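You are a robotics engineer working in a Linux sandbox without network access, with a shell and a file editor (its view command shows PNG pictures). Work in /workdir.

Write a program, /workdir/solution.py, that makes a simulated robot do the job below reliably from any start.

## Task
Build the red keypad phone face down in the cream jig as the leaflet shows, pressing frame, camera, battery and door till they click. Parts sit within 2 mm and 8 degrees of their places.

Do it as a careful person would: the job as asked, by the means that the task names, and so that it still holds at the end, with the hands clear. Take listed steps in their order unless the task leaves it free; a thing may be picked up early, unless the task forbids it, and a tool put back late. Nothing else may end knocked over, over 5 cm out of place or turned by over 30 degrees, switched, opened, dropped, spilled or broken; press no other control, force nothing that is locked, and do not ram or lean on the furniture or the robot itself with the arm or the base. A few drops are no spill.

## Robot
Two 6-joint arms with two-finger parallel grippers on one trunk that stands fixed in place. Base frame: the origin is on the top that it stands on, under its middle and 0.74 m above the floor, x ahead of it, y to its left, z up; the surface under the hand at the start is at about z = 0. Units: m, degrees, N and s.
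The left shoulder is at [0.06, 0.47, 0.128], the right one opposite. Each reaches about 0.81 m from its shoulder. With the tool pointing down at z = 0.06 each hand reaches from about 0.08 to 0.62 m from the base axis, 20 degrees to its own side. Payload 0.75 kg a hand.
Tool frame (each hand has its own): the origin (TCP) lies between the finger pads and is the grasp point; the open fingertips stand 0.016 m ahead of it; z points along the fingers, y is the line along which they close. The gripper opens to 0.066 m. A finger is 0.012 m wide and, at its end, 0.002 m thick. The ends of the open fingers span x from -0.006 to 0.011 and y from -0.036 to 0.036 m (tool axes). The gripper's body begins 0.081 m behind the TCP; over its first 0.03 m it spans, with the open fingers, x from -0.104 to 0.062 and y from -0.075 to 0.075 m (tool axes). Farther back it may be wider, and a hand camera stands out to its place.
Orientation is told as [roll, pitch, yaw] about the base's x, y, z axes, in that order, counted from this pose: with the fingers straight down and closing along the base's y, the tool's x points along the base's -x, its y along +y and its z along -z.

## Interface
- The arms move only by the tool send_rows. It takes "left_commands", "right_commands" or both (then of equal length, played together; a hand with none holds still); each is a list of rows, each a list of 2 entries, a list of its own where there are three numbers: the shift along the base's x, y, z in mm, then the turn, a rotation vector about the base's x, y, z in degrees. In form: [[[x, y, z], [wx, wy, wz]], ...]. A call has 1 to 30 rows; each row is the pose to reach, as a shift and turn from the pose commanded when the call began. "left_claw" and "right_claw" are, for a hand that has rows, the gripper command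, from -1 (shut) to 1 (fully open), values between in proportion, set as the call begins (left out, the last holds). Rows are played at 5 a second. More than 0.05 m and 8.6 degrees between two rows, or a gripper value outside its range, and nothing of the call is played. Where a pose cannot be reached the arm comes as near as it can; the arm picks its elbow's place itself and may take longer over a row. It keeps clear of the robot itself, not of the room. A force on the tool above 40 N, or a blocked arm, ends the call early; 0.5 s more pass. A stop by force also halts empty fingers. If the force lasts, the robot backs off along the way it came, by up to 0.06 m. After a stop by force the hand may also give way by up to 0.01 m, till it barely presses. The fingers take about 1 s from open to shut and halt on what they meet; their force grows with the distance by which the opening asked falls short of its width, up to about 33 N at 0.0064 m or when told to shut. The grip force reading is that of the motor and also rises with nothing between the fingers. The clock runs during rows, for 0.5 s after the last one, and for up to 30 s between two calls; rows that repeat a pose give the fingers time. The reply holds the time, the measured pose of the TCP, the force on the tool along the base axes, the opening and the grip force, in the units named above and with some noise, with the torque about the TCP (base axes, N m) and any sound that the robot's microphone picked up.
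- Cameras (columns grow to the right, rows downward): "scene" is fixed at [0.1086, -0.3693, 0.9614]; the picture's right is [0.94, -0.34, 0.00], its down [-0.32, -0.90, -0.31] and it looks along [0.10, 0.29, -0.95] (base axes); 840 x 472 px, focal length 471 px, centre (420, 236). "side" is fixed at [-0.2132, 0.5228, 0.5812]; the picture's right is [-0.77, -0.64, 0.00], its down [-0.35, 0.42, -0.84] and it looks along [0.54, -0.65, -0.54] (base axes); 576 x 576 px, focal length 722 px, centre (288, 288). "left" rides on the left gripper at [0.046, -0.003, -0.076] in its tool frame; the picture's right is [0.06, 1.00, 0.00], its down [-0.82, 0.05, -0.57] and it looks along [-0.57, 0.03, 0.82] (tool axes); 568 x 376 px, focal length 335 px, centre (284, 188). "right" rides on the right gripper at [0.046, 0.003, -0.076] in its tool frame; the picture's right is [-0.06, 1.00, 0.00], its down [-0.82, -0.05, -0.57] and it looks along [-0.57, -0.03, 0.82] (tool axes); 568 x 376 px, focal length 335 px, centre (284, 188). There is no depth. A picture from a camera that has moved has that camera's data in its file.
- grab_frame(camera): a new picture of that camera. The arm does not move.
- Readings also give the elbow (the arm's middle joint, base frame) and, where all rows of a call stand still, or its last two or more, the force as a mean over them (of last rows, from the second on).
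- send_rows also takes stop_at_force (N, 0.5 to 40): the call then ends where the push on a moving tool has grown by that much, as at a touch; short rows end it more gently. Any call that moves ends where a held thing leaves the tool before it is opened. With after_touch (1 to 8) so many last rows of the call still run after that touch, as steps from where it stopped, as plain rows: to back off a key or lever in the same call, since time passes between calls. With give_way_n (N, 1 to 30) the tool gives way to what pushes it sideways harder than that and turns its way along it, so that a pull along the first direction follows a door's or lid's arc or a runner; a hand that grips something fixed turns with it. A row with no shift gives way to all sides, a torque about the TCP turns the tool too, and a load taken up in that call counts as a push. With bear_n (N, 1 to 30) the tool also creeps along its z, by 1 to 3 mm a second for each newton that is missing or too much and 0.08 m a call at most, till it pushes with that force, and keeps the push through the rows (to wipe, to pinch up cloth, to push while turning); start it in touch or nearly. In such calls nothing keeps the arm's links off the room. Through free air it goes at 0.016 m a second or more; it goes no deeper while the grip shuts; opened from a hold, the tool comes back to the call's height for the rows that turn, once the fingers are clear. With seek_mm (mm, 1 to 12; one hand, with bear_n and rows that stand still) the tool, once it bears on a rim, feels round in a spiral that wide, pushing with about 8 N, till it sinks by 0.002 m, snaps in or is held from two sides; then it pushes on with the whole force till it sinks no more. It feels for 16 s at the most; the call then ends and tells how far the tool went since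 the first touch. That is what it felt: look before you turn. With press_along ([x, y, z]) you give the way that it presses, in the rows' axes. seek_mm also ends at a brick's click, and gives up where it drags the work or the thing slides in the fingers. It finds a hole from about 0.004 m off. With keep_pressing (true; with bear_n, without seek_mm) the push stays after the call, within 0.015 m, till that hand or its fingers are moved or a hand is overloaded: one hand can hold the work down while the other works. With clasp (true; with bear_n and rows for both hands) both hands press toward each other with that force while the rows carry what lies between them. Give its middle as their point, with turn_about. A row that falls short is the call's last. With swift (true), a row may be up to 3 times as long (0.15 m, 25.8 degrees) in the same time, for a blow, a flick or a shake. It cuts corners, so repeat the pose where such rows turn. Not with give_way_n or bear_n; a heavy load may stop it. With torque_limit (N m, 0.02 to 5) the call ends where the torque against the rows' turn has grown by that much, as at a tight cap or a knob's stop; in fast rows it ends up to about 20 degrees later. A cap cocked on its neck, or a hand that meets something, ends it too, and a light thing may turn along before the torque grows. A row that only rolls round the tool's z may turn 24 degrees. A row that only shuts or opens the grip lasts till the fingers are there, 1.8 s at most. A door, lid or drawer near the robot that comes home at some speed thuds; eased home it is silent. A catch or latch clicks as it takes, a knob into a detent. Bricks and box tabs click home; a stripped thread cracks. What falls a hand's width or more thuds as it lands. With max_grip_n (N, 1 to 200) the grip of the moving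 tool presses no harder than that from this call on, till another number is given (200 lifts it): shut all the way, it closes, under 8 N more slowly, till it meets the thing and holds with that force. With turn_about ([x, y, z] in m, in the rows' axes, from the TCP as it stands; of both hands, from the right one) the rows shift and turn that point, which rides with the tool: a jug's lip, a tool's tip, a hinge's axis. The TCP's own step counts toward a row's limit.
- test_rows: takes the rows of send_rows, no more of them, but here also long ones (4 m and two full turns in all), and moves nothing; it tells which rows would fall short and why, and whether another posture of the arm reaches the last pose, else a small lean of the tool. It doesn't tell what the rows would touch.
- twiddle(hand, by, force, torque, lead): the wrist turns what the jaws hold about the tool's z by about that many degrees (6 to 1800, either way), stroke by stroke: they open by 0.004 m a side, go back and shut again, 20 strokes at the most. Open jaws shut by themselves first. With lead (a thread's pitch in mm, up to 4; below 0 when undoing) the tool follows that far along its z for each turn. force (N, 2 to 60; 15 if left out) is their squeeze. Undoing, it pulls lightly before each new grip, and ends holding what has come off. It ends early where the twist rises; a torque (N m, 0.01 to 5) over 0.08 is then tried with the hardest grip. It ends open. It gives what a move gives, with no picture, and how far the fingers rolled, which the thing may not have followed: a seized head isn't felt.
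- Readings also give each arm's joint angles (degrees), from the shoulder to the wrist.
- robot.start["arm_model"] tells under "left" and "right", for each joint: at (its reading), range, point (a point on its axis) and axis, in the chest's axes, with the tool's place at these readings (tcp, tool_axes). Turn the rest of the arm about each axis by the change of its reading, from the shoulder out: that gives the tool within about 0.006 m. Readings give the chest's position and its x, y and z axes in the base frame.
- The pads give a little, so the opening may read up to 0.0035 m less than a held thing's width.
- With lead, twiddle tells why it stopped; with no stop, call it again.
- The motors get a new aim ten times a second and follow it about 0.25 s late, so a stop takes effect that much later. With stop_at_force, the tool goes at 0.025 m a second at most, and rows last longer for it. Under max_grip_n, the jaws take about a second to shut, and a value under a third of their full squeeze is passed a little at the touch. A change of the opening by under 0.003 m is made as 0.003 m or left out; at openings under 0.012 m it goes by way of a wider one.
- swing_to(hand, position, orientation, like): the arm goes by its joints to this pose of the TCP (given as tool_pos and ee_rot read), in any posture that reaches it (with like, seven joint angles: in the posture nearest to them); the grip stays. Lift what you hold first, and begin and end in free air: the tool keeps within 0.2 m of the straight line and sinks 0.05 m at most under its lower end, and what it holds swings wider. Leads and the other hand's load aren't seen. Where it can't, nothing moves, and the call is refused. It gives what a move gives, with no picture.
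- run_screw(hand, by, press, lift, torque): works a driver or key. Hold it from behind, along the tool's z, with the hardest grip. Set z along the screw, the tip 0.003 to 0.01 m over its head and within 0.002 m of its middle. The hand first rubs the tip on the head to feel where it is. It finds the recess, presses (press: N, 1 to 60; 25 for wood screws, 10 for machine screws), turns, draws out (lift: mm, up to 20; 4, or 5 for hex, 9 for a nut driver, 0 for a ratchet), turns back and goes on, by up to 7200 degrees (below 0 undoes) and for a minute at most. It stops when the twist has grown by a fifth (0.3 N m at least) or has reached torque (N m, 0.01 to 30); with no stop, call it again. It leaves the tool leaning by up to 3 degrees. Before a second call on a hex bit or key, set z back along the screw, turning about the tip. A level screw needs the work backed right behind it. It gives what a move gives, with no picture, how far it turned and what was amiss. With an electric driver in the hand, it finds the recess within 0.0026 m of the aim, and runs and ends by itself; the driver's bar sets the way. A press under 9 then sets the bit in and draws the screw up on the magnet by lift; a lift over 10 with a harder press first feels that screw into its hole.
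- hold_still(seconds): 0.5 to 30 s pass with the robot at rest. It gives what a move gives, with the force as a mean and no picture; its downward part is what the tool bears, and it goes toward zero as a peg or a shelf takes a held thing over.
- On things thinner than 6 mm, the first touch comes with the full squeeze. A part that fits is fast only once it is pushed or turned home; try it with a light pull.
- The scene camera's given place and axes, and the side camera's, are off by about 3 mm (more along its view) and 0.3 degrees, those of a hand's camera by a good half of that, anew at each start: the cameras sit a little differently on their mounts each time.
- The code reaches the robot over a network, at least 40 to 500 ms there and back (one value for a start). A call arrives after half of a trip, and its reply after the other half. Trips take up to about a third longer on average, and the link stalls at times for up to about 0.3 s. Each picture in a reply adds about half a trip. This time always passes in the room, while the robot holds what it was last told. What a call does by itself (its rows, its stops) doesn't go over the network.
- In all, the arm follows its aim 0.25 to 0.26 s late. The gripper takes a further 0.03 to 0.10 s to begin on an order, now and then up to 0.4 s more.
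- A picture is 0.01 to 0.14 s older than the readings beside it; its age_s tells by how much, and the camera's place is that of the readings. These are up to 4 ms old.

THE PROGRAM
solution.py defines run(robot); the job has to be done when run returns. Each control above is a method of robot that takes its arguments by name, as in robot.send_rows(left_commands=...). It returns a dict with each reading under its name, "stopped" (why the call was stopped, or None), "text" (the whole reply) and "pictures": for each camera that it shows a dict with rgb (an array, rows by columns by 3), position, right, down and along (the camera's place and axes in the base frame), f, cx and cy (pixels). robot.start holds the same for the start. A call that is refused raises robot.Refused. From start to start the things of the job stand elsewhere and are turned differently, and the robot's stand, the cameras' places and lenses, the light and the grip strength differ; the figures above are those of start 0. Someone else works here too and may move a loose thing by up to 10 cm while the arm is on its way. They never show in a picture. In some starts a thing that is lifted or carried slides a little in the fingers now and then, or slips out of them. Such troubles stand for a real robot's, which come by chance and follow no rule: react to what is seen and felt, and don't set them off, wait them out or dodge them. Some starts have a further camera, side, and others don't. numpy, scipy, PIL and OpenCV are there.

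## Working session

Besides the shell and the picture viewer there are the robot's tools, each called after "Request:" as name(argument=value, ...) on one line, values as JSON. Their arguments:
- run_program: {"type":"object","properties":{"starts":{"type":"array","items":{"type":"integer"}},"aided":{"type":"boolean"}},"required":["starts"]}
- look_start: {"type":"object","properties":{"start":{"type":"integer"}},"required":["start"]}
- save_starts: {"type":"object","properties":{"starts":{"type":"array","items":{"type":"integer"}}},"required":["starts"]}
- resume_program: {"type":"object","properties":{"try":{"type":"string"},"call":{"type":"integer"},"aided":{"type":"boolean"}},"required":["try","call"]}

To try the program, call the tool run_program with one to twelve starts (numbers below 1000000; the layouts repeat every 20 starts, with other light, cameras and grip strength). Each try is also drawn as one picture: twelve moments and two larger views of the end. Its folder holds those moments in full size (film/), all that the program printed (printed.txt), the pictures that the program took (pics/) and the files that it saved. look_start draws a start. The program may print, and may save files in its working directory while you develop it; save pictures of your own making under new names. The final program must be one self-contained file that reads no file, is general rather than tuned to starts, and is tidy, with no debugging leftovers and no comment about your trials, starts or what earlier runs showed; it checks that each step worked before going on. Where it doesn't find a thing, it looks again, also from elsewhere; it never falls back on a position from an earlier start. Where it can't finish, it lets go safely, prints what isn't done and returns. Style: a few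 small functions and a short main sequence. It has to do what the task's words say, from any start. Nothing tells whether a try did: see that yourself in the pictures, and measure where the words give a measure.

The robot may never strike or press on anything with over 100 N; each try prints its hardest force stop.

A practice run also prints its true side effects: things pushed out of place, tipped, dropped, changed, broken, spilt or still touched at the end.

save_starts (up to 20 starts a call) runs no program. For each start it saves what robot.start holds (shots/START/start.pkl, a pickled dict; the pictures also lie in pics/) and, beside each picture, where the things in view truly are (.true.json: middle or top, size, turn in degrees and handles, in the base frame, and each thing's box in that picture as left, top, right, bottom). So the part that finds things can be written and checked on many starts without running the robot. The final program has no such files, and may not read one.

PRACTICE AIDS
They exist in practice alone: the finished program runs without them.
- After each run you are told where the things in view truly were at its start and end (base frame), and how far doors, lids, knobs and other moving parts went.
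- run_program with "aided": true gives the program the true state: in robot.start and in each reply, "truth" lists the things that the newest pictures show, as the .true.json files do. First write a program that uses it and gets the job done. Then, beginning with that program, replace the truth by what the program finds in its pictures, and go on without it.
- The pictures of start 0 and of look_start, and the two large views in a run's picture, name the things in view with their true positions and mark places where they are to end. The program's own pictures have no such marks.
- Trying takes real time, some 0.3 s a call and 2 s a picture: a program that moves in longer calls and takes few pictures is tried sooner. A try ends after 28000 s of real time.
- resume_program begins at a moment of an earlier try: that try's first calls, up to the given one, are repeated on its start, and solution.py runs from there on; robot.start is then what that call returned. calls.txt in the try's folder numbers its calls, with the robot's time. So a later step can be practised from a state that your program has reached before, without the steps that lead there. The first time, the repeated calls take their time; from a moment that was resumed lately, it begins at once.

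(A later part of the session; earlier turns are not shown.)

Request:
run_program(starts=[212,213,214,215,216,217,218,219,220,221,222,223])

```text
start 212: the program ran to its end; ended at 927 s after 585 calls; force stops 0; side effects: none; picture: runs/062_start212/film.png
truly, at the start (base frame, m): front housing middle [0.179, 0.114, 0.02], turned -92.0 degrees; rubber keymat middle [0.259, 0.148, 0.018], turned -92.0 degrees; display module middle [0.256, 0.072, 0.018], turned -92.0 degrees; earpiece middle [0.201, -0.206, 0.018], turned -113.0 degrees; microphone middle [0.182, -0.252, 0.018], turned -113.0 degrees; keypad circuit board middle [0.337, 0.108, 0.017], turned -92.0 degrees; loudspeaker middle [0.27, -0.234, 0.018], turned -113.0 degrees; vibration motor middle [0.249, -0.285, 0.018], turned -113.0 degrees; sim card middle [0.23, -0.331, 0.016], turned -113.0 degrees; middle frame middle [0.306, -0.081, 0.005], turned -97.0 degrees; camera module middle [0.163, -0.298, 0.019], turned -113.0 degrees; keypad battery middle [0.323, -0.31, 0.019], turned -113.0 degrees; battery door middle [0.378, -0.086, 0.004], turned -88.0 degrees; housing parts rest middle [0.259, 0.111, 0.008], turned -92.0 degrees; small parts rest middle [0.258, -0.283, 0.008], turned -113.0 degrees; port cover middle [0.345, 0.265, 0.02], turned -90.0 degrees
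truly, at the end (base frame, m): front housing middle [0.21, -0.09, 0.016], turned -90.0 degrees; rubber keymat middle [0.21, -0.069, 0.015], turned -90.0 degrees; display module middle [0.209, -0.113, 0.015], turned -90.0 degrees; earpiece middle [0.209, -0.14, 0.015], turned -90.0 degrees; keypad circuit board middle [0.209, -0.09, 0.018], turned -90.0 degrees; loudspeaker middle [0.201, -0.05, 0.024], turned -89.0 degrees; vibration motor middle [0.222, -0.05, 0.023], turned -89.0 degrees; sim card middle [0.209, -0.091, 0.022], turned -90.0 degrees; middle frame middle [0.21, -0.09, 0.02], turned -90.0 degrees; camera module middle [0.21, -0.132, 0.024], turned -90.0 degrees; keypad battery middle [0.21, -0.09, 0.025], turned -90.0 degrees; battery door middle [0.21, -0.09, 0.025], turned -90.0 degrees; copper contact plate middle [0.268, 0.36, 0.021], turned -90.0 degrees; spring plate middle [0.19, 0.36, 0.018], turned -90.0 degrees; circuit parts rest middle [0.268, 0.325, 0.008], turned -90.0 degrees; charging board middle [0.346, 0.36, 0.021], turned -90.0 degrees
Setback with the front housing: stopped in row 11 (right hand): the held thing left the tool; the commanded pose is now the measured one
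The phone is built.

start 213: the program ran to its end; ended at 929 s after 577 calls; force stops 0; side effects: none; picture: runs/062_start213/film.png
truly, at the start (base frame, m): front housing middle [0.131, 0.231, 0.02], turned -89.0 degrees; rubber keymat middle [0.208, 0.27, 0.018], turned -89.0 degrees; display module middle [0.21, 0.194, 0.018], turned -89.0 degrees; earpiece middle [0.185, -0.144, 0.018], turned -84.0 degrees; keypad circuit board middle [0.289, 0.235, 0.017], turned -89.0 degrees; loudspeaker middle [0.259, -0.136, 0.018], turned -84.0 degrees; vibration motor middle [0.265, -0.191, 0.018], turned -84.0 degrees; sim card middle [0.27, -0.241, 0.016], turned -84.0 degrees; middle frame middle [0.339, -0.015, 0.005], turned -95.0 degrees; camera module middle [0.196, -0.243, 0.019], turned -84.0 degrees; keypad battery middle [0.342, -0.178, 0.019], turned -84.0 degrees; battery door middle [0.426, -0.01, 0.004], turned -88.0 degrees; small parts rest middle [0.272, -0.185, 0.008], turned -84.0 degrees; housing parts rest middle [0.211, 0.233, 0.008], turned -89.0 degrees; keypad phone leaflet middle [0.579, -0.048, 0.133], turned -88.0 degrees; button cap middle [0.34, 0.365, 0.015], turned -90.0 degrees
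truly, at the end (base frame, m): front housing middle [0.26, 0.01, 0.016], turned -90.0 degrees; rubber keymat middle [0.259, 0.032, 0.015], turned -90.0 degrees; display module middle [0.259, -0.013, 0.015], turned -90.0 degrees; earpiece middle [0.259, -0.04, 0.015], turned -90.0 degrees; keypad circuit board middle [0.26, 0.009, 0.018], turned -90.0 degrees; loudspeaker middle [0.251, 0.05, 0.024], turned -89.0 degrees; vibration motor middle [0.271, 0.05, 0.023], turned -89.0 degrees; sim card middle [0.26, 0.009, 0.022], turned -90.0 degrees; middle frame middle [0.26, 0.01, 0.02], turned -90.0 degrees; camera module middle [0.26, -0.032, 0.024], turned -90.0 degrees; keypad battery middle [0.26, 0.01, 0.025], turned -90.0 degrees; battery door middle [0.26, 0.01, 0.025], turned -90.0 degrees; charge indicator middle [0.235, 0.365, 0.014], turned -90.0 degrees; torch module middle [0.29, 0.365, 0.014], turned -90.0 degrees; spring plate middle [0.24, 0.46, 0.018], turned -90.0 degrees; button cap middle [0.34, 0.365, 0.015], turned -90.0 degrees
The phone is built.

start 214: the program ran to its end; ended at 963 s after 588 calls; force stops 0; side effects: none; picture: runs/062_start214/film.png
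truly, at the start (base frame, m): front housing middle [0.244, 0.222, 0.02], turned -97.0 degrees; rubber keymat middle [0.327, 0.249, 0.018], turned -97.0 degrees; display module middle [0.317, 0.173, 0.018], turned -97.0 degrees; earpiece middle [0.268, -0.142, 0.018], turned -106.0 degrees; keypad circuit board middle [0.401, 0.202, 0.017], turned -97.0 degrees; loudspeaker middle [0.339, -0.162, 0.018], turned -106.0 degrees; vibration motor middle [0.324, -0.215, 0.018], turned -106.0 degrees; sim card middle [0.31, -0.263, 0.016], turned -106.0 degrees; middle frame middle [0.127, -0.154, 0.005], turned 99.0 degrees; camera module middle [0.241, -0.238, 0.019], turned -106.0 degrees; keypad battery middle [0.4, -0.232, 0.019], turned -106.0 degrees; battery door middle [0.364, 0.023, 0.004], turned -65.0 degrees; small parts rest middle [0.333, -0.212, 0.008], turned -106.0 degrees; housing parts rest middle [0.324, 0.212, 0.008], turned -97.0 degrees; keypad phone leaflet middle [0.605, 0.081, 0.133], turned -93.0 degrees; button cap middle [0.34, 0.365, 0.015], turned -90.0 degrees
truly, at the end (base frame, m): front housing middle [0.26, 0.01, 0.016], turned -90.0 degrees; rubber keymat middle [0.26, 0.032, 0.015], turned -90.0 degrees; display module middle [0.26, -0.012, 0.015], turned -89.0 degrees; keypad circuit board middle [0.26, 0.01, 0.018], turned -90.0 degrees; loudspeaker middle [0.251, 0.05, 0.024], turned -89.0 degrees; sim card middle [0.26, 0.009, 0.022], turned -90.0 degrees; middle frame middle [0.26, 0.01, 0.02], turned -90.0 degrees; camera module middle [0.26, -0.032, 0.024], turned -91.0 degrees; keypad battery middle [0.26, 0.01, 0.025], turned -90.0 degrees; battery door middle [0.26, 0.01, 0.025], turned -90.0 degrees; charge indicator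 middle [0.235, 0.365, 0.014], turned -90.0 degrees; torch module middle [0.29, 0.365, 0.014], turned -90.0 degrees; spring plate middle [0.24, 0.46, 0.018], turned -90.0 degrees; button cap middle [0.34, 0.365, 0.015], turned -90.0 degrees; copper contact plate middle [0.318, 0.46, 0.021], turned -90.0 degrees; circuit parts rest middle [0.318, 0.425, 0.008], turned -90.0 degrees
The phone is built.

start 215: the program ran to its end; ended at 906 s after 536 calls; force stops 0; side effects: none; picture: runs/062_start215/film.png
truly, at the start (base frame, m): front housing middle [0.192, 0.19, 0.02], turned -85.0 degrees; rubber keymat middle [0.267, 0.233, 0.018], turned -85.0 degrees; display module middle [0.273, 0.158, 0.018], turned -85.0 degrees; earpiece middle [0.254, -0.103, 0.018], turned -96.0 degrees; microphone middle [0.249, -0.153, 0.018], turned -96.0 degrees; keypad circuit board middle [0.35, 0.203, 0.017], turned -85.0 degrees; loudspeaker middle [0.328, -0.111, 0.018], turned -96.0 degrees; vibration motor middle [0.322, -0.166, 0.018], turned -96.0 degrees; sim card middle [0.316, -0.216, 0.016], turned -96.0 degrees; middle frame middle [0.123, -0.199, 0.005], turned -81.0 degrees; camera module middle [0.243, -0.202, 0.019], turned -96.0 degrees; keypad battery middle [0.4, -0.169, 0.019], turned -96.0 degrees; battery door middle [0.377, 0.017, 0.004], turned -13.0 degrees; small parts rest middle [0.33, -0.162, 0.008], turned -96.0 degrees; housing parts rest middle [0.272, 0.197, 0.008], turned -85.0 degrees; keypad phone leaflet middle [0.603, 0.09, 0.133], turned -89.0 degrees
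truly, at the end (base frame, m): front housing middle [0.26, 0.01, 0.016], turned -90.0 degrees; rubber keymat middle [0.26, 0.032, 0.015], turned -90.0 degrees; display module middle [0.26, -0.012, 0.015], turned -90.0 degrees; earpiece middle [0.26, -0.039, 0.015], turned -90.0 degrees; microphone middle [0.261, 0.059, 0.015], turned -90.0 degrees; keypad circuit board middle [0.26, 0.01, 0.018], turned -90.0 degrees; loudspeaker middle [0.252, 0.05, 0.024], turned -92.0 degrees; vibration motor middle [0.272, 0.051, 0.023], turned -91.0 degrees; sim card middle [0.261, 0.01, 0.022], turned -90.0 degrees; middle frame middle [0.26, 0.01, 0.02], turned -90.0 degrees; camera module middle [0.26, -0.032, 0.024], turned -91.0 degrees; keypad battery middle [0.26, 0.01, 0.025], turned -90.0 degrees; battery door middle [0.26, 0.01, 0.025], turned -90.0 degrees; charge indicator middle [0.235, 0.365, 0.014], turned -90.0 degrees; torch module middle [0.29, 0.365, 0.014], turned -90.0 degrees; spring plate middle [0.24, 0.46, 0.018], turned -90.0 degrees
The phone is built.

start 216: the program ran to its end; ended at 1496 s after 716 calls; force stops 0; side effects: none; picture: runs/062_start216/film.png
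truly, at the start (base frame, m): front housing middle [0.249, 0.158, 0.02], turned -99.0 degrees; rubber keymat middle [0.331, 0.183, 0.018], turned -99.0 degrees; display module middle [0.32, 0.108, 0.018], turned -99.0 degrees; earpiece middle [0.292, -0.183, 0.018], turned -123.0 degrees; microphone middle [0.264, -0.225, 0.018], turned -123.0 degrees; keypad circuit board middle [0.405, 0.135, 0.017], turned -99.0 degrees; loudspeaker middle [0.353, -0.224, 0.018], turned -123.0 degrees; vibration motor middle [0.323, -0.27, 0.018], turned -123.0 degrees; sim card middle [0.296, -0.312, 0.016], turned -123.0 degrees; middle frame middle [0.357, -0.02, 0.005], turned -99.0 degrees; camera module middle [0.237, -0.267, 0.019], turned -123.0 degrees; keypad battery middle [0.391, -0.308, 0.019], turned -123.0 degrees; battery door middle [0.451, -0.035, 0.004], turned 72.0 degrees; housing parts rest middle [0.328, 0.146, 0.008], turned -99.0 degrees; button cap middle [0.34, 0.315, 0.015], turned -90.0 degrees; port cover middle [0.395, 0.315, 0.02], turned -90.0 degrees
truly, at the end (base frame, m): front housing middle [0.26, -0.04, 0.016], turned -90.0 degrees; rubber keymat middle [0.259, -0.019, 0.015], turned -90.0 degrees; display module middle [0.259, -0.062, 0.015], turned -90.0 degrees; earpiece middle [0.259, -0.089, 0.015], turned -90.0 degrees; microphone middle [0.26, 0.008, 0.015], turned -90.0 degrees; keypad circuit board middle [0.26, -0.04, 0.018], turned -90.0 degrees; loudspeaker middle [0.251, 0.0, 0.024], turned -91.0 degrees; vibration motor middle [0.272, 0.0, 0.023], turned -120.0 degrees; sim card middle [0.259, -0.041, 0.022], turned -90.0 degrees; middle frame middle [0.26, -0.04, 0.02], turned -90.0 degrees; camera module middle [0.26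, -0.082, 0.024], turned -90.0 degrees; keypad battery middle [0.26, -0.04, 0.025], turned -90.0 degrees; battery door middle [0.26, -0.04, 0.025], turned -90.0 degrees; spring plate middle [0.24, 0.41, 0.018], turned -90.0 degrees; copper contact plate middle [0.318, 0.41, 0.021], turned -90.0 degrees; charge indicator middle [0.235, 0.315, 0.014], turned -90.0 degrees
Setback with the circuit board: stopped in row 6 (left hand): the held thing left the tool; the commanded pose is now the measured one
The phone is built.

start 217: the program ran to its end; ended at 882 s after 530 calls; force stops 0; side effects: none; picture: runs/062_start217/film.png
truly, at the start (base frame, m): front housing middle [0.139, 0.193, 0.02], turned -86.0 degrees; rubber keymat middle [0.214, 0.236, 0.018], turned -86.0 degrees; display module middle [0.219, 0.16, 0.018], turned -86.0 degrees; keypad circuit board middle [0.296, 0.205, 0.017], turned -86.0 degrees; loudspeaker middle [0.364, -0.158, 0.018], turned -92.0 degrees; vibration motor middle [0.362, -0.213, 0.018], turned -92.0 degrees; sim card middle [0.36, -0.263, 0.016], turned -92.0 degrees; middle frame middle [0.156, -0.145, 0.005], turned 119.0 degrees; keypad battery middle [0.44, -0.21, 0.019], turned -92.0 degrees; battery door middle [0.407, -0.003, 0.004], turned 105.0 degrees; small parts rest middle [0.37, -0.208, 0.008], turned -92.0 degrees; housing parts rest middle [0.218, 0.199, 0.008], turned -86.0 degrees; keypad phone leaflet middle [0.59, 0.132, 0.133], turned -84.0 degrees; button cap middle [0.34, 0.365, 0.015], turned -90.0 degrees; port cover middle [0.395, 0.365, 0.02], turned -90.0 degrees; torch module middle [0.29, 0.365, 0.014], turned -90.0 degrees
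truly, at the end (base frame, m): front housing middle [0.26, 0.01, 0.016], turned -90.0 degrees; rubber keymat middle [0.259, 0.032, 0.015], turned -90.0 degrees; display module middle [0.259, -0.013, 0.015], turned -90.0 degrees; keypad circuit board middle [0.259, 0.01, 0.018], turned -90.0 degrees; loudspeaker middle [0.25, 0.05, 0.024], turned -90.0 degrees; middle frame middle [0.26, 0.01, 0.02], turned -90.0 degrees; keypad battery middle [0.26, 0.01, 0.025], turned -90.0 degrees; battery door middle [0.26, 0.01, 0.025], turned -90.0 degrees; charge indicator middle [0.235, 0.365, 0.014], turned -90.0 degrees; torch module middle [0.29, 0.365, 0.014], turned -90.0 degrees; spring plate middle [0.24, 0.46, 0.018], turned -90.0 degrees; copper contact plate middle [0.318, 0.46, 0.021], turned -90.0 degrees; circuit parts rest middle [0.318, 0.425, 0.008], turned -90.0 degrees; port cover middle [0.395, 0.365, 0.02], turned -90.0 degrees; charging board middle [0.396, 0.46, 0.021], turned -90.0 degrees; housing parts rest middle [0.218, 0.199, 0.008], turned -86.0 degrees
The phone is built.

start 218: the program ran to its end; ended at 888 s after 550 calls; force stops 0; side effects: none; picture: runs/062_start218/film.png
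truly, at the start (base frame, m): front housing middle [0.277, 0.087, 0.02], turned -94.0 degrees; rubber keymat middle [0.357, 0.119, 0.018], turned -94.0 degrees; display module middle [0.352, 0.043, 0.018], turned -94.0 degrees; earpiece middle [0.254, -0.231, 0.018], turned -93.0 degrees; microphone middle [0.251, -0.281, 0.018], turned -93.0 degrees; keypad circuit board middle [0.435, 0.076, 0.017], turned -94.0 degrees; loudspeaker middle [0.328, -0.236, 0.018], turned -93.0 degrees; vibration motor middle [0.325, -0.291, 0.018], turned -93.0 degrees; sim card middle [0.322, -0.34, 0.016], turned -93.0 degrees; middle frame middle [0.104, -0.097, 0.005], turned 148.0 degrees; camera module middle [0.248, -0.331, 0.019], turned -93.0 degrees; keypad battery middle [0.403, -0.29, 0.019], turned -93.0 degrees; battery door middle [0.411, -0.127, 0.004], turned -109.0 degrees; housing parts rest middle [0.357, 0.082, 0.008], turned -94.0 degrees; torch module middle [0.29, 0.265, 0.014], turned -90.0 degrees; button cap middle [0.34, 0.265, 0.015], turned -90.0 degrees
truly, at the end (base frame, m): front housing middle [0.26, -0.09, 0.016], turned -90.0 degrees; rubber keymat middle [0.259, -0.069, 0.015], turned -90.0 degrees; display module middle [0.259, -0.112, 0.015], turned -90.0 degrees; earpiece middle [0.259, -0.14, 0.015], turned -90.0 degrees; microphone middle [0.26, -0.042, 0.015], turned -90.0 degrees; keypad circuit board middle [0.259, -0.09, 0.018], turned -90.0 degrees; loudspeaker middle [0.251, -0.049, 0.024], turned -89.0 degrees; vibration motor middle [0.272, -0.05, 0.023], turned -88.0 degrees; sim card middle [0.259, -0.091, 0.022], turned -90.0 degrees; middle frame middle [0.26, -0.09, 0.02], turned -90.0 degrees; camera module middle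 [0.26, -0.132, 0.024], turned -90.0 degrees; keypad battery middle [0.26, -0.09, 0.025], turned -90.0 degrees; battery door middle [0.26, -0.09, 0.025], turned -90.0 degrees; spring plate middle [0.24, 0.36, 0.018], turned -90.0 degrees; copper contact plate middle [0.318, 0.36, 0.021], turned -90.0 degrees; circuit parts rest middle [0.318, 0.325, 0.008], turned -90.0 degrees
The phone is built.

start 219: the program ran to its end; ended at 991 s after 576 calls; force stops 0; side effects: none; picture: runs/062_start219/film.png
truly, at the start (base frame, m): front housing middle [0.212, 0.222, 0.02], turned -88.0 degrees; rubber keymat middle [0.289, 0.261, 0.018], turned -88.0 degrees; display module middle [0.291, 0.185, 0.018], turned -88.0 degrees; earpiece middle [0.136, -0.147, 0.018], turned -88.0 degrees; keypad circuit board middle [0.37, 0.227, 0.017], turned -88.0 degrees; loudspeaker middle [0.21, -0.145, 0.018], turned -88.0 degrees; vibration motor middle [0.212, -0.2, 0.018], turned -88.0 degrees; sim card middle [0.213, -0.25, 0.016], turned -88.0 degrees; middle frame middle [0.125, 0.023, 0.005], turned 60.0 degrees; camera module middle [0.139, -0.247, 0.019], turned -88.0 degrees; keypad battery middle [0.289, -0.192, 0.019], turned -88.0 degrees; battery door middle [0.362, -0.04, 0.004], turned -129.0 degrees; small parts rest middle [0.219, -0.194, 0.008], turned -88.0 degrees; housing parts rest middle [0.292, 0.225, 0.008], turned -88.0 degrees; keypad phone leaflet middle [0.564, 0.121, 0.133], turned -90.0 degrees; button cap middle [0.34, 0.365, 0.015], turned -90.0 degrees
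truly, at the end (base frame, m): front housing middle [0.26, 0.01, 0.016], turned -90.0 degrees; rubber keymat middle [0.259, 0.032, 0.015], turned -90.0 degrees; display module middle [0.26, -0.012, 0.015], turned -90.0 degrees; keypad circuit board middle [0.26, 0.01, 0.018], turned -90.0 degrees; loudspeaker middle [0.25, 0.05, 0.024], turned -78.0 degrees; vibration motor middle [0.272, 0.05, 0.023], turned -89.0 degrees; sim card middle [0.259, 0.009, 0.022], turned -90.0 degrees; middle frame middle [0.26, 0.01, 0.02], turned -90.0 degrees; keypad battery middle [0.26, 0.01, 0.025], turned -90.0 degrees; battery door middle [0.26, 0.01, 0.025], turned -90.0 degrees; charge indicator middle [0.235, 0.365, 0.014], turned -90.0 degrees; torch module middle [0.29, 0.365, 0.014], turned -90.0 degrees; spring plate middle [0.24, 0.46, 0.018], turned -90.0 degrees; copper contact plate middle [0.318, 0.46, 0.021], turned -90.0 degrees; button cap middle [0.34, 0.365, 0.015], turned -90.0 degrees; circuit parts rest middle [0.318, 0.425, 0.008], turned -90.0 degrees
The phone is built.

start 220: the program ran to its end; ended at 880 s after 590 calls; force stops 0; side effects: none; picture: runs/062_start220/film.png
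truly, at the start (base frame, m): front housing middle [0.211, 0.177, 0.02], turned -85.0 degrees; rubber keymat middle [0.286, 0.221, 0.018], turned -85.0 degrees; display module middle [0.292, 0.145, 0.018], turned -85.0 degrees; earpiece middle [0.202, -0.135, 0.018], turned -71.0 degrees; keypad circuit board middle [0.368, 0.191, 0.017], turned -85.0 degrees; loudspeaker middle [0.272, -0.111, 0.018], turned -71.0 degrees; vibration motor middle [0.29, -0.163, 0.018], turned -71.0 degrees; sim card middle [0.306, -0.211, 0.016], turned -71.0 degrees; middle frame middle [0.235, -0.363, 0.005], turned 177.0 degrees; camera module middle [0.234, -0.23, 0.019], turned -71.0 degrees; keypad battery middle [0.362, -0.133, 0.019], turned -71.0 degrees; battery door middle [0.39, 0.03, 0.004], turned 2.0 degrees; housing parts rest middle [0.291, 0.184, 0.008], turned -85.0 degrees; keypad phone leaflet middle [0.609, -0.037, 0.133], turned -88.0 degrees; small parts rest middle [0.296, -0.156, 0.008], turned -71.0 degrees; torch module middle [0.29, 0.365, 0.014], turned -90.0 degrees
truly, at the end (base frame, m): front housing middle [0.26, 0.01, 0.016], turned -90.0 degrees; rubber keymat middle [0.26, 0.032, 0.015], turned -90.0 degrees; display module middle [0.26, -0.012, 0.015], turned -90.0 degrees; earpiece middle [0.26, -0.039, 0.015], turned -90.0 degrees; keypad circuit board middle [0.259, 0.01, 0.018], turned -90.0 degrees; loudspeaker middle [0.25, 0.051, 0.024], turned -89.0 degrees; vibration motor middle [0.271, 0.051, 0.023], turned -88.0 degrees; sim card middle [0.259, 0.01, 0.022], turned -90.0 degrees; middle frame middle [0.26, 0.01, 0.02], turned -90.0 degrees; camera module middle [0.26, -0.032, 0.024], turned -90.0 degrees; keypad battery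 middle [0.26, 0.01, 0.025], turned -90.0 degrees; battery door middle [0.26, 0.01, 0.025], turned -90.0 degrees; charge indicator middle [0.235, 0.365, 0.014], turned -90.0 degrees; torch module middle [0.29, 0.365, 0.014], turned -90.0 degrees; spring plate middle [0.24, 0.46, 0.018], turned -90.0 degrees; copper contact plate middle [0.318, 0.46, 0.021], turned -90.0 degrees
The phone is built.

start 221: the program ran to its end; ended at 958 s after 566 calls; force stops 0; side effects: none; picture: runs/062_start221/film.png
truly, at the start (base frame, m): front housing middle [0.251, 0.195, 0.02], turned -91.0 degrees; rubber keymat middle [0.329, 0.231, 0.018], turned -91.0 degrees; display module middle [0.328, 0.155, 0.018], turned -91.0 degrees; earpiece middle [0.192, -0.112, 0.018], turned -113.0 degrees; keypad circuit board middle [0.409, 0.193, 0.017], turned -91.0 degrees; loudspeaker middle [0.26, -0.141, 0.018], turned -113.0 degrees; sim card middle [0.219, -0.238, 0.016], turned -113.0 degrees; middle frame middle [0.109, 0.086, 0.005], turned 160.0 degrees; camera module middle [0.153, -0.205, 0.019], turned -113.0 degrees; keypad battery middle [0.312, -0.218, 0.019], turned -113.0 degrees; battery door middle [0.383, 0.028, 0.004], turned -61.0 degrees; housing parts rest middle [0.331, 0.194, 0.008], turned -91.0 degrees; port cover middle [0.395, 0.365, 0.02], turned -90.0 degrees; button cap middle [0.34, 0.365, 0.015], turned -90.0 degrees; torch module middle [0.29, 0.365, 0.014], turned -90.0 degrees; small parts rest middle [0.248, -0.19, 0.008], turned -113.0 degrees
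truly, at the end (base frame, m): front housing middle [0.26, 0.01, 0.016], turned -90.0 degrees; rubber keymat middle [0.259, 0.032, 0.015], turned -90.0 degrees; display module middle [0.259, -0.011, 0.015], turned -90.0 degrees; earpiece middle [0.259, -0.039, 0.015], turned -90.0 degrees; keypad circuit board middle [0.26, 0.01, 0.018], turned -90.0 degrees; loudspeaker middle [0.25, 0.051, 0.024], turned -90.0 degrees; sim card middle [0.26, 0.01, 0.022], turned -90.0 degrees; middle frame middle [0.26, 0.01, 0.02], turned -90.0 degrees; camera module middle [0.26, -0.032, 0.024], turned -90.0 degrees; keypad battery middle [0.26, 0.01, 0.025], turned -90.0 degrees; battery door middle [0.26, 0.01, 0.025], turned -90.0 degrees; charge indicator middle [0.235, 0.365, 0.014], turned -90.0 degrees; torch module middle [0.29, 0.365, 0.014], turned -90.0 degrees; spring plate middle [0.24, 0.46, 0.018], turned -90.0 degrees; copper contact plate middle [0.318, 0.46, 0.021], turned -90.0 degrees; button cap middle [0.34, 0.365, 0.015], turned -90.0 degrees
The phone is built.

start 222: the program ran to its end; ended at 866 s after 539 calls; force stops 0; side effects: none; picture: runs/062_start222/film.png
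truly, at the start (base frame, m): front housing middle [0.307, 0.204, 0.02], turned -90.0 degrees; rubber keymat middle [0.385, 0.242, 0.018], turned -90.0 degrees; display module middle [0.386, 0.166, 0.018], turned -90.0 degrees; earpiece middle [0.14, -0.218, 0.018], turned -65.0 degrees; microphone middle [0.161, -0.263, 0.018], turned -65.0 degrees; keypad circuit board middle [0.465, 0.206, 0.017], turned -90.0 degrees; loudspeaker middle [0.207, -0.187, 0.018], turned -65.0 degrees; vibration motor middle [0.23, -0.236, 0.018], turned -65.0 degrees; sim card middle [0.251, -0.282, 0.016], turned -65.0 degrees; middle frame middle [0.182, -0.022, 0.005], turned 76.0 degrees; camera module middle [0.182, -0.309, 0.019], turned -65.0 degrees; keypad battery middle [0.298, -0.199, 0.019], turned -65.0 degrees; battery door middle [0.367, 0.013, 0.004], turned 82.0 degrees; housing parts rest middle [0.387, 0.205, 0.008], turned -90.0 degrees; small parts rest middle [0.235, -0.229, 0.008], turned -65.0 degrees; keypad phone leaflet middle [0.614, 0.046, 0.133], turned -90.0 degrees
truly, at the end (base frame, m): front housing middle [0.26, 0.01, 0.016], turned -90.0 degrees; rubber keymat middle [0.259, 0.032, 0.015], turned -89.0 degrees; display module middle [0.26, -0.011, 0.015], turned -90.0 degrees; keypad circuit board middle [0.26, 0.011, 0.018], turned -90.0 degrees; loudspeaker middle [0.251, 0.051, 0.024], turned -90.0 degrees; sim card middle [0.26, 0.01, 0.022], turned -90.0 degrees; middle frame middle [0.26, 0.01, 0.02], turned -90.0 degrees; keypad battery middle [0.26, 0.01, 0.025], turned -90.0 degrees; battery door middle [0.26, 0.01, 0.025], turned -90.0 degrees; charge indicator middle [0.235, 0.365, 0.014], turned -90.0 degrees; torch module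 middle [0.29, 0.365, 0.014], turned -90.0 degrees; spring plate middle [0.24, 0.46, 0.018], turned -90.0 degrees; copper contact plate middle [0.318, 0.46, 0.021], turned -90.0 degrees; button cap middle [0.34, 0.365, 0.015], turned -90.0 degrees; circuit parts rest middle [0.318, 0.425, 0.008], turned -90.0 degrees; port cover middle [0.395, 0.365, 0.02], turned -90.0 degrees
The phone is built.

start 223: the program ran to its end; ended at 862 s after 537 calls; force stops 0; side effects: none; picture: runs/062_start223/film.png
truly, at the start (base frame, m): front housing middle [0.122, 0.035, 0.02], turned -68.0 degrees; rubber keymat middle [0.18, 0.098, 0.018], turned -68.0 degrees; display module middle [0.209, 0.028, 0.018], turned -68.0 degrees; earpiece middle [0.159, -0.267, 0.018], turned -97.0 degrees; microphone middle [0.154, -0.317, 0.018], turned -97.0 degrees; keypad circuit board middle [0.269, 0.094, 0.017], turned -68.0 degrees; loudspeaker middle [0.233, -0.276, 0.018], turned -97.0 degrees; vibration motor middle [0.227, -0.33, 0.018], turned -97.0 degrees; sim card middle [0.221, -0.38, 0.016], turned -97.0 degrees; middle frame middle [0.103, -0.123, 0.005], turned 133.0 degrees; camera module middle [0.148, -0.366, 0.019], turned -97.0 degrees; keypad battery middle [0.305, -0.334, 0.019], turned -97.0 degrees; battery door middle [0.436, -0.049, 0.004], turned -118.0 degrees; top cap middle [0.455, 0.51, 0.013], turned -90.0 degrees; bottom cap middle [0.365, 0.51, 0.005], turned -90.0 degrees; charging board middle [0.396, 0.36, 0.021], turned -90.0 degrees
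truly, at the end (base frame, m): front housing middle [0.26, -0.09, 0.016], turned -90.0 degrees; rubber keymat middle [0.259, -0.069, 0.015], turned -90.0 degrees; display module middle [0.259, -0.113, 0.015], turned -91.0 degrees; earpiece middle [0.259, -0.14, 0.015], turned -90.0 degrees; microphone middle [0.259, -0.042, 0.015], turned -89.0 degrees; keypad circuit board middle [0.26, -0.091, 0.018], turned -90.0 degrees; loudspeaker middle [0.251, -0.05, 0.024], turned -92.0 degrees; vibration motor middle [0.271, -0.05, 0.023], turned -92.0 degrees; sim card middle [0.26, -0.091, 0.022], turned -90.0 degrees; middle frame middle [0.26, -0.09, 0.02], turned -90.0 degrees; camera module middle [0.26, -0.132, 0.024], turned -90.0 degrees; keypad battery middle [0.26, -0.09, 0.025], turned -90.0 degrees; battery door middle [0.26, -0.09, 0.025], turned -90.0 degrees; spring plate middle [0.24, 0.36, 0.018], turned -90.0 degrees; copper contact plate middle [0.318, 0.36, 0.021], turned -90.0 degrees; small parts rest middle [0.235, -0.326, 0.008], turned -97.0 degrees
The phone is built.
```

```bash
cd /workdir/runs; for r in 062*; do echo "$r: $(cat $r/printed.txt | cut -c1-110 | tr '\n' '|')"; done
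```

```text
062_start212: Setback with the front housing: stopped in row 11 (right hand): the held thing left the tool; the commanded po|The phone is built.|
062_start213: The phone is built.|
062_start214: The phone is built.|
062_start215: The phone is built.|
062_start216: Setback with the circuit board: stopped in row 6 (left hand): the held thing left the tool; the commanded pose|The phone is built.|
062_start217: The phone is built.|
062_start218: The phone is built.|
062_start219: The phone is built.|
062_start220: The phone is built.|
062_start221: The phone is built.|
062_start222: The phone is built.|
062_start223: The phone is built.|
```

```bash
cd /workdir; cmp solution.py dev/final_a.py && echo same; ls runs | tail -15; wc solution.py
```

```text
same
061_start115
061_start116
061_start117
062_start212
062_start213
062_start214
062_start215
062_start216
062_start217
062_start218
062_start219
062_start220
062_start221
062_start222
062_start223
 1317  8852 66427 solution.py
```

View /workdir/runs/062_start216/film.png

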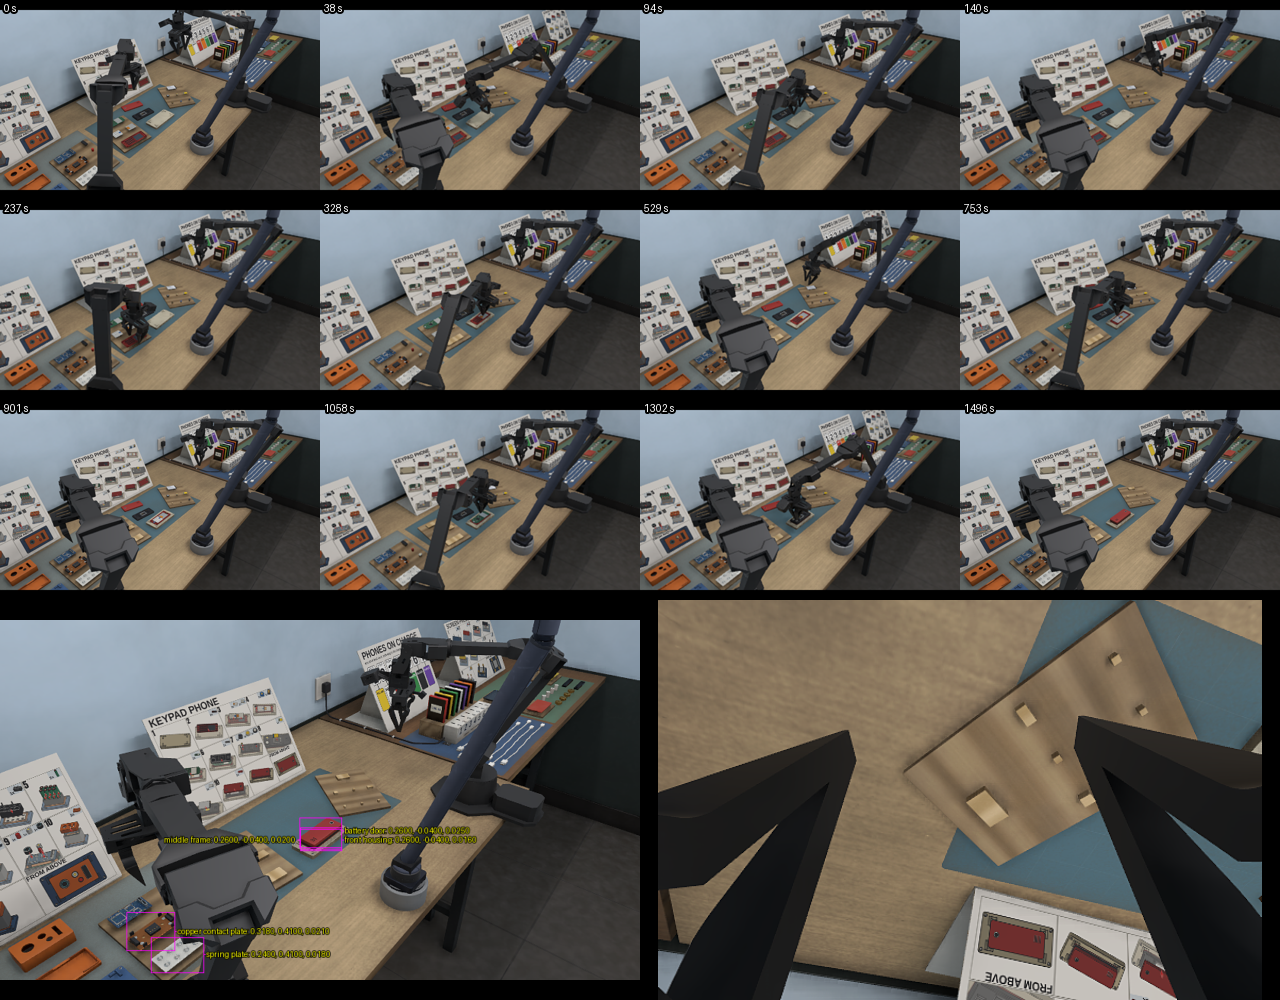

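```bash
cd /workdir; sed -n 1,330p solution.py
```

```text
"""Builds the keypad phone in its jig.  Lengths are in mm, poses are 4 x 4 matrices."""
import contextlib
import copy
import functools
import itertools

import cv2
import numpy as np
from scipy.spatial.transform import Rotation

RAD = np.pi / 180


class Trouble(Exception):
    """A step that could not be done."""


class Setback(Exception):
    """Something went amiss that another attempt may mend."""


# ---------------------------------------------------------------- poses

def pose(place=(0, 0, 0), turn=np.eye(3)):
    T = np.eye(4)
    T[:3, :3], T[:3, 3] = turn, place
    return T


def flat(x=0, y=0, z=0, yaw=0):
    c, s = np.cos(yaw * RAD), np.sin(yaw * RAD)
    return pose((x, y, z), [[c, -s, 0], [s, c, 0], [0, 0, 1]])


def nudge(v):
    """Pose from a shift and a rotation vector in degrees."""
    return pose(v[:3], cv2.Rodrigues(np.array(v[3:6], float) * RAD)[0])


def leaning(angle):
    return nudge((0, 0, 0, 0, angle, 0))


def gap(A, B):
    """Shift and rotation vector in degrees that lead from pose B to pose A."""
    turn = Rotation.from_matrix(A[:3, :3] @ B[:3, :3].T).as_rotvec(degrees=True)
    return np.r_[A[:3, 3] - B[:3, 3], turn]


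def inv(T):
    return pose(-T[:3, 3] @ T[:3, :3], T[:3, :3].T)


def carry(T, points):
    return np.asarray(points, float) @ T[:3, :3].T + T[:3, 3]


def covered(T, size, points):
    """Which of the points lie over or under a box of that size at T."""
    return np.all(abs(carry(inv(T), points)[..., :2]) < size[:2] / 2 + 1, -1)


def heading(T):
    return np.arctan2(T[1, 0], T[0, 0]) / RAD


def raised(T, by):
    return flat(z=by) @ T


def wrap(angle, period=360):
    return (angle + period / 2) % period - period / 2


def norm(v):
    return np.linalg.norm(v, axis=-1)


# ---------------------------------------------------------------- edges of things
# An edge sample is a row: point, height of the point when its side faces the camera,
# direction along the edge (counter-clockwise), and the colour change from inside to outside.

LIGHTER, DARKER = (1, 1, 1), (-1, -1, -1)
FROM_RED, TO_RED, FROM_GOLD, FROM_BLUE = (-1, 1, .3), (1, -.5, -.5), (-.6, -1, .6), (1, .3, -.6)


def samples(points, directions, change, foot=None):
    change = np.tile(np.array(change) / norm(change), (len(points), 1))
    low = points[:, 2] if foot is None else np.full(len(points), foot)
    return np.c_[points, low, directions / norm(directions)[:, None], change]


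def line(a, b, change, foot=None, count=None):
    a, b = np.array(a, float), np.array(b, float)
    count = count or max(2, round(norm(b - a) / 1.6))
    steps = (np.arange(count)[:, None] + .5) / count
    return samples(a + (b - a) * steps, np.tile(b - a, (count, 1)), change, foot)


def disc(x, y, z, radius, change, foot=None, count=16):
    a = (np.arange(count) + .5) * 2 * np.pi / count
    c, s = np.cos(a), np.sin(a)
    return samples(np.c_[x + radius * c, y + radius * s, z + 0 * a], np.c_[-s, c, 0 * a], change, foot)


def panel(x, y, z, length, width, change, corner=.6, foot=None):
    a, b, c = length / 2, width / 2, corner
    sides = [((c - a, -b), (a - c, -b)), ((a, c - b), (a, b - c)), ((a - c, b), (c - a, b)), ((-a, b - c), (-a, c - b))]
    rows = [line((x + p[0], y + p[1], z), (x + q[0], y + q[1], z), change, foot) for p, q in sides]
    if corner > 3:
        ring = disc(x, y, z, corner, change, foot)
        ring[:, :2] += np.sign(ring[:, :2] - (x, y)) * (a - c, b - c)
        rows.append(ring)
    return np.vstack(rows)


def moved(edges, T):
    points = carry(T, edges[:, :3])
    return np.c_[points, edges[:, 3] + points[:, 2] - edges[:, 2], edges[:, 4:7] @ T[:3, :3].T, edges[:, 7:]]


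# ---------------------------------------------------------------- seeing

CLOSING = (6, 4, 3, 2, 1.5, 1.5)    # how many pixels off an edge is looked for, pass by pass


def camera_pose(picture):
    axes = np.transpose([picture["right"], picture["down"], picture["along"]])
    return pose(1000 * np.array(picture["position"]), Rotation.from_matrix(axes).as_matrix())


class View:
    """A picture, the pose of its camera, and the pixels in which nothing is in the way."""

    def __init__(self, picture):
        self.image = cv2.GaussianBlur(np.asarray(picture["rgb"], "f4") / 255, (0, 0), .5)
        self.focal, self.centre = picture["f"], np.array([picture["cx"], picture["cy"]]) - .5
        self.pose = camera_pose(picture)
        self.clear = np.zeros(self.image.shape[:2], "f4")
        self.clear[3:-3, 3:-3] = 1

    def pixels(self, seen):
        """Pixels of points that are given in the camera's axes."""
        return seen[..., :2] / np.maximum(seen[..., 2:], 1) * self.focal + self.centre

    def without(self, *bodies):
        """This view, blind to what lies behind convex bodies given by their corners."""
        view = copy.copy(self)
        view.clear = self.clear.copy()
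        for corners in bodies:
            outline = cv2.convexHull(np.int32(np.round(self.pixels(carry(inv(self.pose), corners)))))
            cv2.fillConvexPoly(view.clear, outline, 0)
            cv2.polylines(view.clear, [outline], True, 0, 5)
        return view


def lookup(image, pixels, how=cv2.INTER_CUBIC):
    return cv2.remap(image, np.float32(pixels), None, how)


def facing(edges, eye):
    """The edge points as they show from a place: a side that faces it shows its foot."""
    near = (eye[0] - edges[:, 0]) * edges[:, 5] > (eye[1] - edges[:, 1]) * edges[:, 4]
    return np.c_[edges[:, :2], np.where(near, edges[:, 3], edges[:, 2])]


def trace(view, edges, T, reach):
    """Looks across each edge of a thing at T, in the camera's axes, for its colour change.

    Gives the offsets in pixels, their slopes with the thing's pose, and which are shown and found."""
    points = facing(edges, inv(T)[:3, 3])
    seen = carry(T, points)
    at = view.pixels(seen)
    along = view.pixels(carry(T, points + .1 * edges[:, 4:7])) - at
    along /= norm(along)[:, None] + 1e-9
    across = along[:, ::-1] * (-1, 1)
    steps = np.arange(-reach - 1, reach + 1.01, .25)
    strip = at[:, None] + across[:, None] * steps[:, None]
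    colours = sum(lookup(view.image, strip + k * along[:, None]) for k in (-.8, 0, .8)) / 3
    level = np.einsum("nsc,nc->ns", colours, edges[:, 7:])
    rise = level[:, 4:] - level[:, :-4]
    a, b, c, steps = rise[:, :-2], rise[:, 1:-1], rise[:, 2:], steps[3:-3]
    merit = b * (b >= a) * (b > c) * np.exp(-(steps / reach) ** 2)
    best = np.arange(len(edges)), merit.argmax(1)
    offset = steps[best[1]] + np.clip((a - c)[best] / (2 * (a - 2 * b + c)[best] - 1e-9), -.5, .5) / 4
    shown = (lookup(view.clear, at[None], cv2.INTER_LINEAR)[0] > .99) & (seen[:, 2] > 20)
    slope = np.c_[across * view.focal, -np.sum(across * (at - view.centre), 1)] / seen[:, 2:] @ T[:3, :3]
    faint = np.clip(.05 * colours.mean((1, 2)), .006, .015)
    burnt = np.einsum("nsc,nc->ns", colours > .97, edges[:, 7:] ** 2)
    inside, outside = (burnt[best[0], np.clip(best[1] + k, 0, len(steps) + 5)] for k in (-2, 8))
    bloom, slope = .8 * (inside - outside), np.c_[slope, np.cross(points, slope) * RAD]    # glare swells a face
    blur = 1 + .6 * abs(bloom)
    return (offset - bloom) / blur, slope / blur[:, None], shown, shown & (merit[best] > faint)


def local_gap(A, B):
    return gap(inv(B) @ A, np.eye(4))


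class Sighting:
    """The pose of a thing in one view, fitted to its edges from a guess with a known spread."""

    def __init__(self, view, edges, guess, spread, reaches=(4, 3, 2, 1.5, 1.5)):
        start = T = inv(view.pose) @ guess
        prior = np.diag(1. / np.square(spread))
        for reach in reaches:
            offset, slope, shown, found = trace(view, edges, T, reach)
            step = np.zeros(6)
            for _ in range(5):
                weight = found / (1 + ((offset - slope @ step) / max(.5, .3 * reach)) ** 2) ** 2 * 4
                firm, pull = slope.T * weight @ slope, slope.T * weight @ offset
                step = np.linalg.solve(firm + prior, pull - prior @ local_gap(T, start))
            T = T @ nudge(step)
        self.seen, self.pose = T, view.pose @ T
        self.shown = shown.mean()
        self.score = np.sum(found & (abs(offset - slope @ step) < .7)) / max(shown.sum(), 16)
        ray = inv(T)[:3, 3] / np.ptp(edges[:, :2], axis=0).max()
        doubt = np.diag([.13, .13, .13, .08, .08, .04]) ** 2
        doubt[:3, :3] += np.outer(ray, ray) * .2 ** 2
        soften = np.linalg.inv(np.eye(6) + firm @ doubt)
        self.firm, self.pull = soften @ firm, soften @ (pull - firm @ step)


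def adjust(sightings, predict, spread):
    """The unknowns, each about 0 within its spread, with which predict() best gives the sightings."""
    def misses(x):
        return np.array([local_gap(T, s.seen) for T, s in zip(predict(x), sightings)])

    x, prior = np.zeros(len(spread)), np.diag(1. / np.square(spread))
    for _ in range(4):
        miss = misses(x)
        slopes = np.stack([(misses(x + d) - miss) / .01 for d in .01 * np.eye(len(x))], -1)
        firm = prior + sum(J.T @ s.firm @ J for J, s in zip(slopes, sightings))
        pull = sum(J.T @ (s.pull - s.firm @ m) for J, m, s in zip(slopes, miss, sightings))
        x = x + np.linalg.solve(firm, pull - prior @ x)
    return x


def likeness(view, pixels, colour):
    """1 at the pixels that are hidden or may show that colour in some light or under a sheen, less at the others."""
    due, shown = np.float32(np.log(np.add(colour, .04))), lookup(view.image, pixels, cv2.INTER_LINEAR)
    like = shown.max(-1) > .8
    for sheen in (0, np.maximum(0, shown.min(-1, keepdims=True) - min(colour))):
        off = np.log(shown - sheen + .04) - due
        bright = off.mean(-1, keepdims=True)
        like |= (abs(bright[..., 0]) < .9) & (norm(off - bright) < .15 + .35 * norm(due - due.mean()))
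    return .2 + .8 * np.maximum(like, 1 - lookup(view.clear, pixels, cv2.INTER_LINEAR))


def search(view, edges, near, radius, sweep=360, spots=None, colour=None):
    """Slides and turns a thing's edges, and spots of its colour, over the plane of the pose near.
    Gives the best score and pose."""
    size, level = norm(edges[:, :2]).max(), np.median(edges[:, 2])
    eye = (inv(near) @ view.pose)[:3, 3]
    cell = max(norm(eye) / view.focal, size / 45, radius / 250)
    count, rim = int(radius / cell), int(1.3 * size / cell) + 4
    axis = cell * np.arange(-count - rim, count + rim + 1)
    ground = np.stack([*np.meshgrid(axis, axis), np.full((len(axis),) * 2, level)], -1)
    at = view.pixels(carry(inv(view.pose) @ near, ground))
    blur = .5 * cell * view.focal / norm(eye)
    plan, clear = lookup(cv2.GaussianBlur(view.image, (0, 0), blur), at), lookup(view.clear, at, cv2.INTER_LINEAR)

    @functools.cache
    def response(change, way):
        shade = plan @ np.float32(change)
        gx, gy = cv2.Sobel(shade, -1, 1, 0, scale=1 / 8), cv2.Sobel(shade, -1, 0, 1, scale=1 / 8)
        steep = np.hypot(gx, gy) + 1e-6
        agree = (gx * float(np.cos(way * np.pi / 8)) + gy * float(np.sin(way * np.pi / 8))) / steep
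        return cv2.GaussianBlur(agree * agree * agree * steep / (steep + .015) * clear, (0, 0), .6)

    def window(image, point):
        u, v = np.int32(np.clip(np.round(point[:2] / cell), -rim, rim)) + rim
        return image[v:v + 2 * count + 1, u:u + 2 * count + 1]

    edges, like, best = edges[::len(edges) // 250 + 1], colour and likeness(view, at, colour), (-1, near)
    turns = int(sweep * RAD * size / cell / 1.5) + 1
    for yaw in sweep * ((np.arange(turns) + .5) / turns - .5):
        points = carry(flat(yaw=yaw), facing(edges, carry(flat(yaw=-yaw), eye)))
        points += (eye - points) * (level - points[:, 2:]) / (eye[2] - points[:, 2:])
        ways = np.round((np.arctan2(-edges[:, 4], edges[:, 5]) + yaw * RAD) * 8 / np.pi) % 16
        total = sum(window(response(tuple(c), way), point) for point, way, c in zip(points, ways, edges[:, 7:]))
        if colour:
            total *= sum(window(like, point) for point in carry(flat(yaw=yaw), spots)) / len(spots)
        _, top, _, (u, v) = cv2.minMaxLoc(total / len(edges))
        if top > best[0]:
            best = top, near @ flat(cell * (u - count), cell * (v - count), 0, yaw)
    return best


# ---------------------------------------------------------------- the kit
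# A thing's origin is the middle of its underside (the jig's: of its top); x points to the phone's top end.

REST, TABLE, JIG_TOP, PLATE = 16, 0, 12, np.array([150, 220, 7])


class Thing:
    def __init__(self, name, size, colour, edges, period=360):
        """The colour is that of its spots; the period is the turn after which it looks the same."""
        self.name, self.size, self.colour, self.period = name, np.array(size, float), colour, period
        self.edges, self.long = np.vstack(edges), size[0] > 20
        self.marks = self.edges if self.long else np.vstack(edges[1:])    # edges that show against any ground
        grid = itertools.product((-1, 0, 1), (-1, 1) if size[0] > 100 else (-1, -.45, .45, 1), [1])
        self.spots = np.array(list(grid)) * self.size * ((.38, .38, 1) if size[1] > 20 else (.11, .11, 1))
        self.base, self.fitted, self.offset = None, False, np.eye(4)      # the offset is its pose on its seat
        self.pose = self.first = None    # where it was last seen, and where it was first taken from
        self.looks = self.shoves = 0     # how often it was looked for, and room was made for it
        self.lies = REST                 # the height at which it is laid out
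        self.post = None                 # its place on the small parts' rest
        self.hides = ()                  # the loose parts that it covers
        self.stripe = None               # how far from its middle a blue stripe marks its top
        self.taker = None                # the arm that first took it

    @property
    def due(self):
        """Its seat's pose on the jig."""
        return self.base.built @ self.seat

    @property
    def built(self):
        """Its own pose on the jig."""
        return self.due @ self.offset if self.base else np.eye(4)

    def corners(self, T):
        return carry(T, np.array(list(itertools.product((-.5, .5), (-.5, .5), (0, 1)))) * self.size)

    def patch(self, margin=0, share=1):
        """Points spread over a share of its length, and over its width and a margin on either side."""
        grid = np.array([(x * share, y, 0) for x in np.linspace(-.5, .5, 9) for y in np.linspace(-.5, .5, 5)])
        return carry(self.pose, grid * (self.size + (0, 2 * margin, 0)))
```

```bash
cd /workdir; ls runs/062_start216 runs/062_start216/pics | head -30; cat runs/062_start216/printed.txt; cat runs/062_start219/printed.txt
```

```text
runs/062_start216:
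calls.txt
film
film.png
pics
printed.txt
solution.py

runs/062_start216/pics:
000_left.json
000_left.png
000_right.json
000_right.png
000_scene.json
000_scene.png
000_side.json
000_side.png
006_scene.json
006_scene.png
009_right.json
009_right.png
011_right.json
011_right.png
014_right.json
014_right.png
016_right.json
016_right.png
019_right.json
019_right.png
021_right.json
Setback with the circuit board: stopped in row 6 (left hand): the held thing left the tool; the commanded pose is now the measured one
The phone is built.
The phone is built.
```

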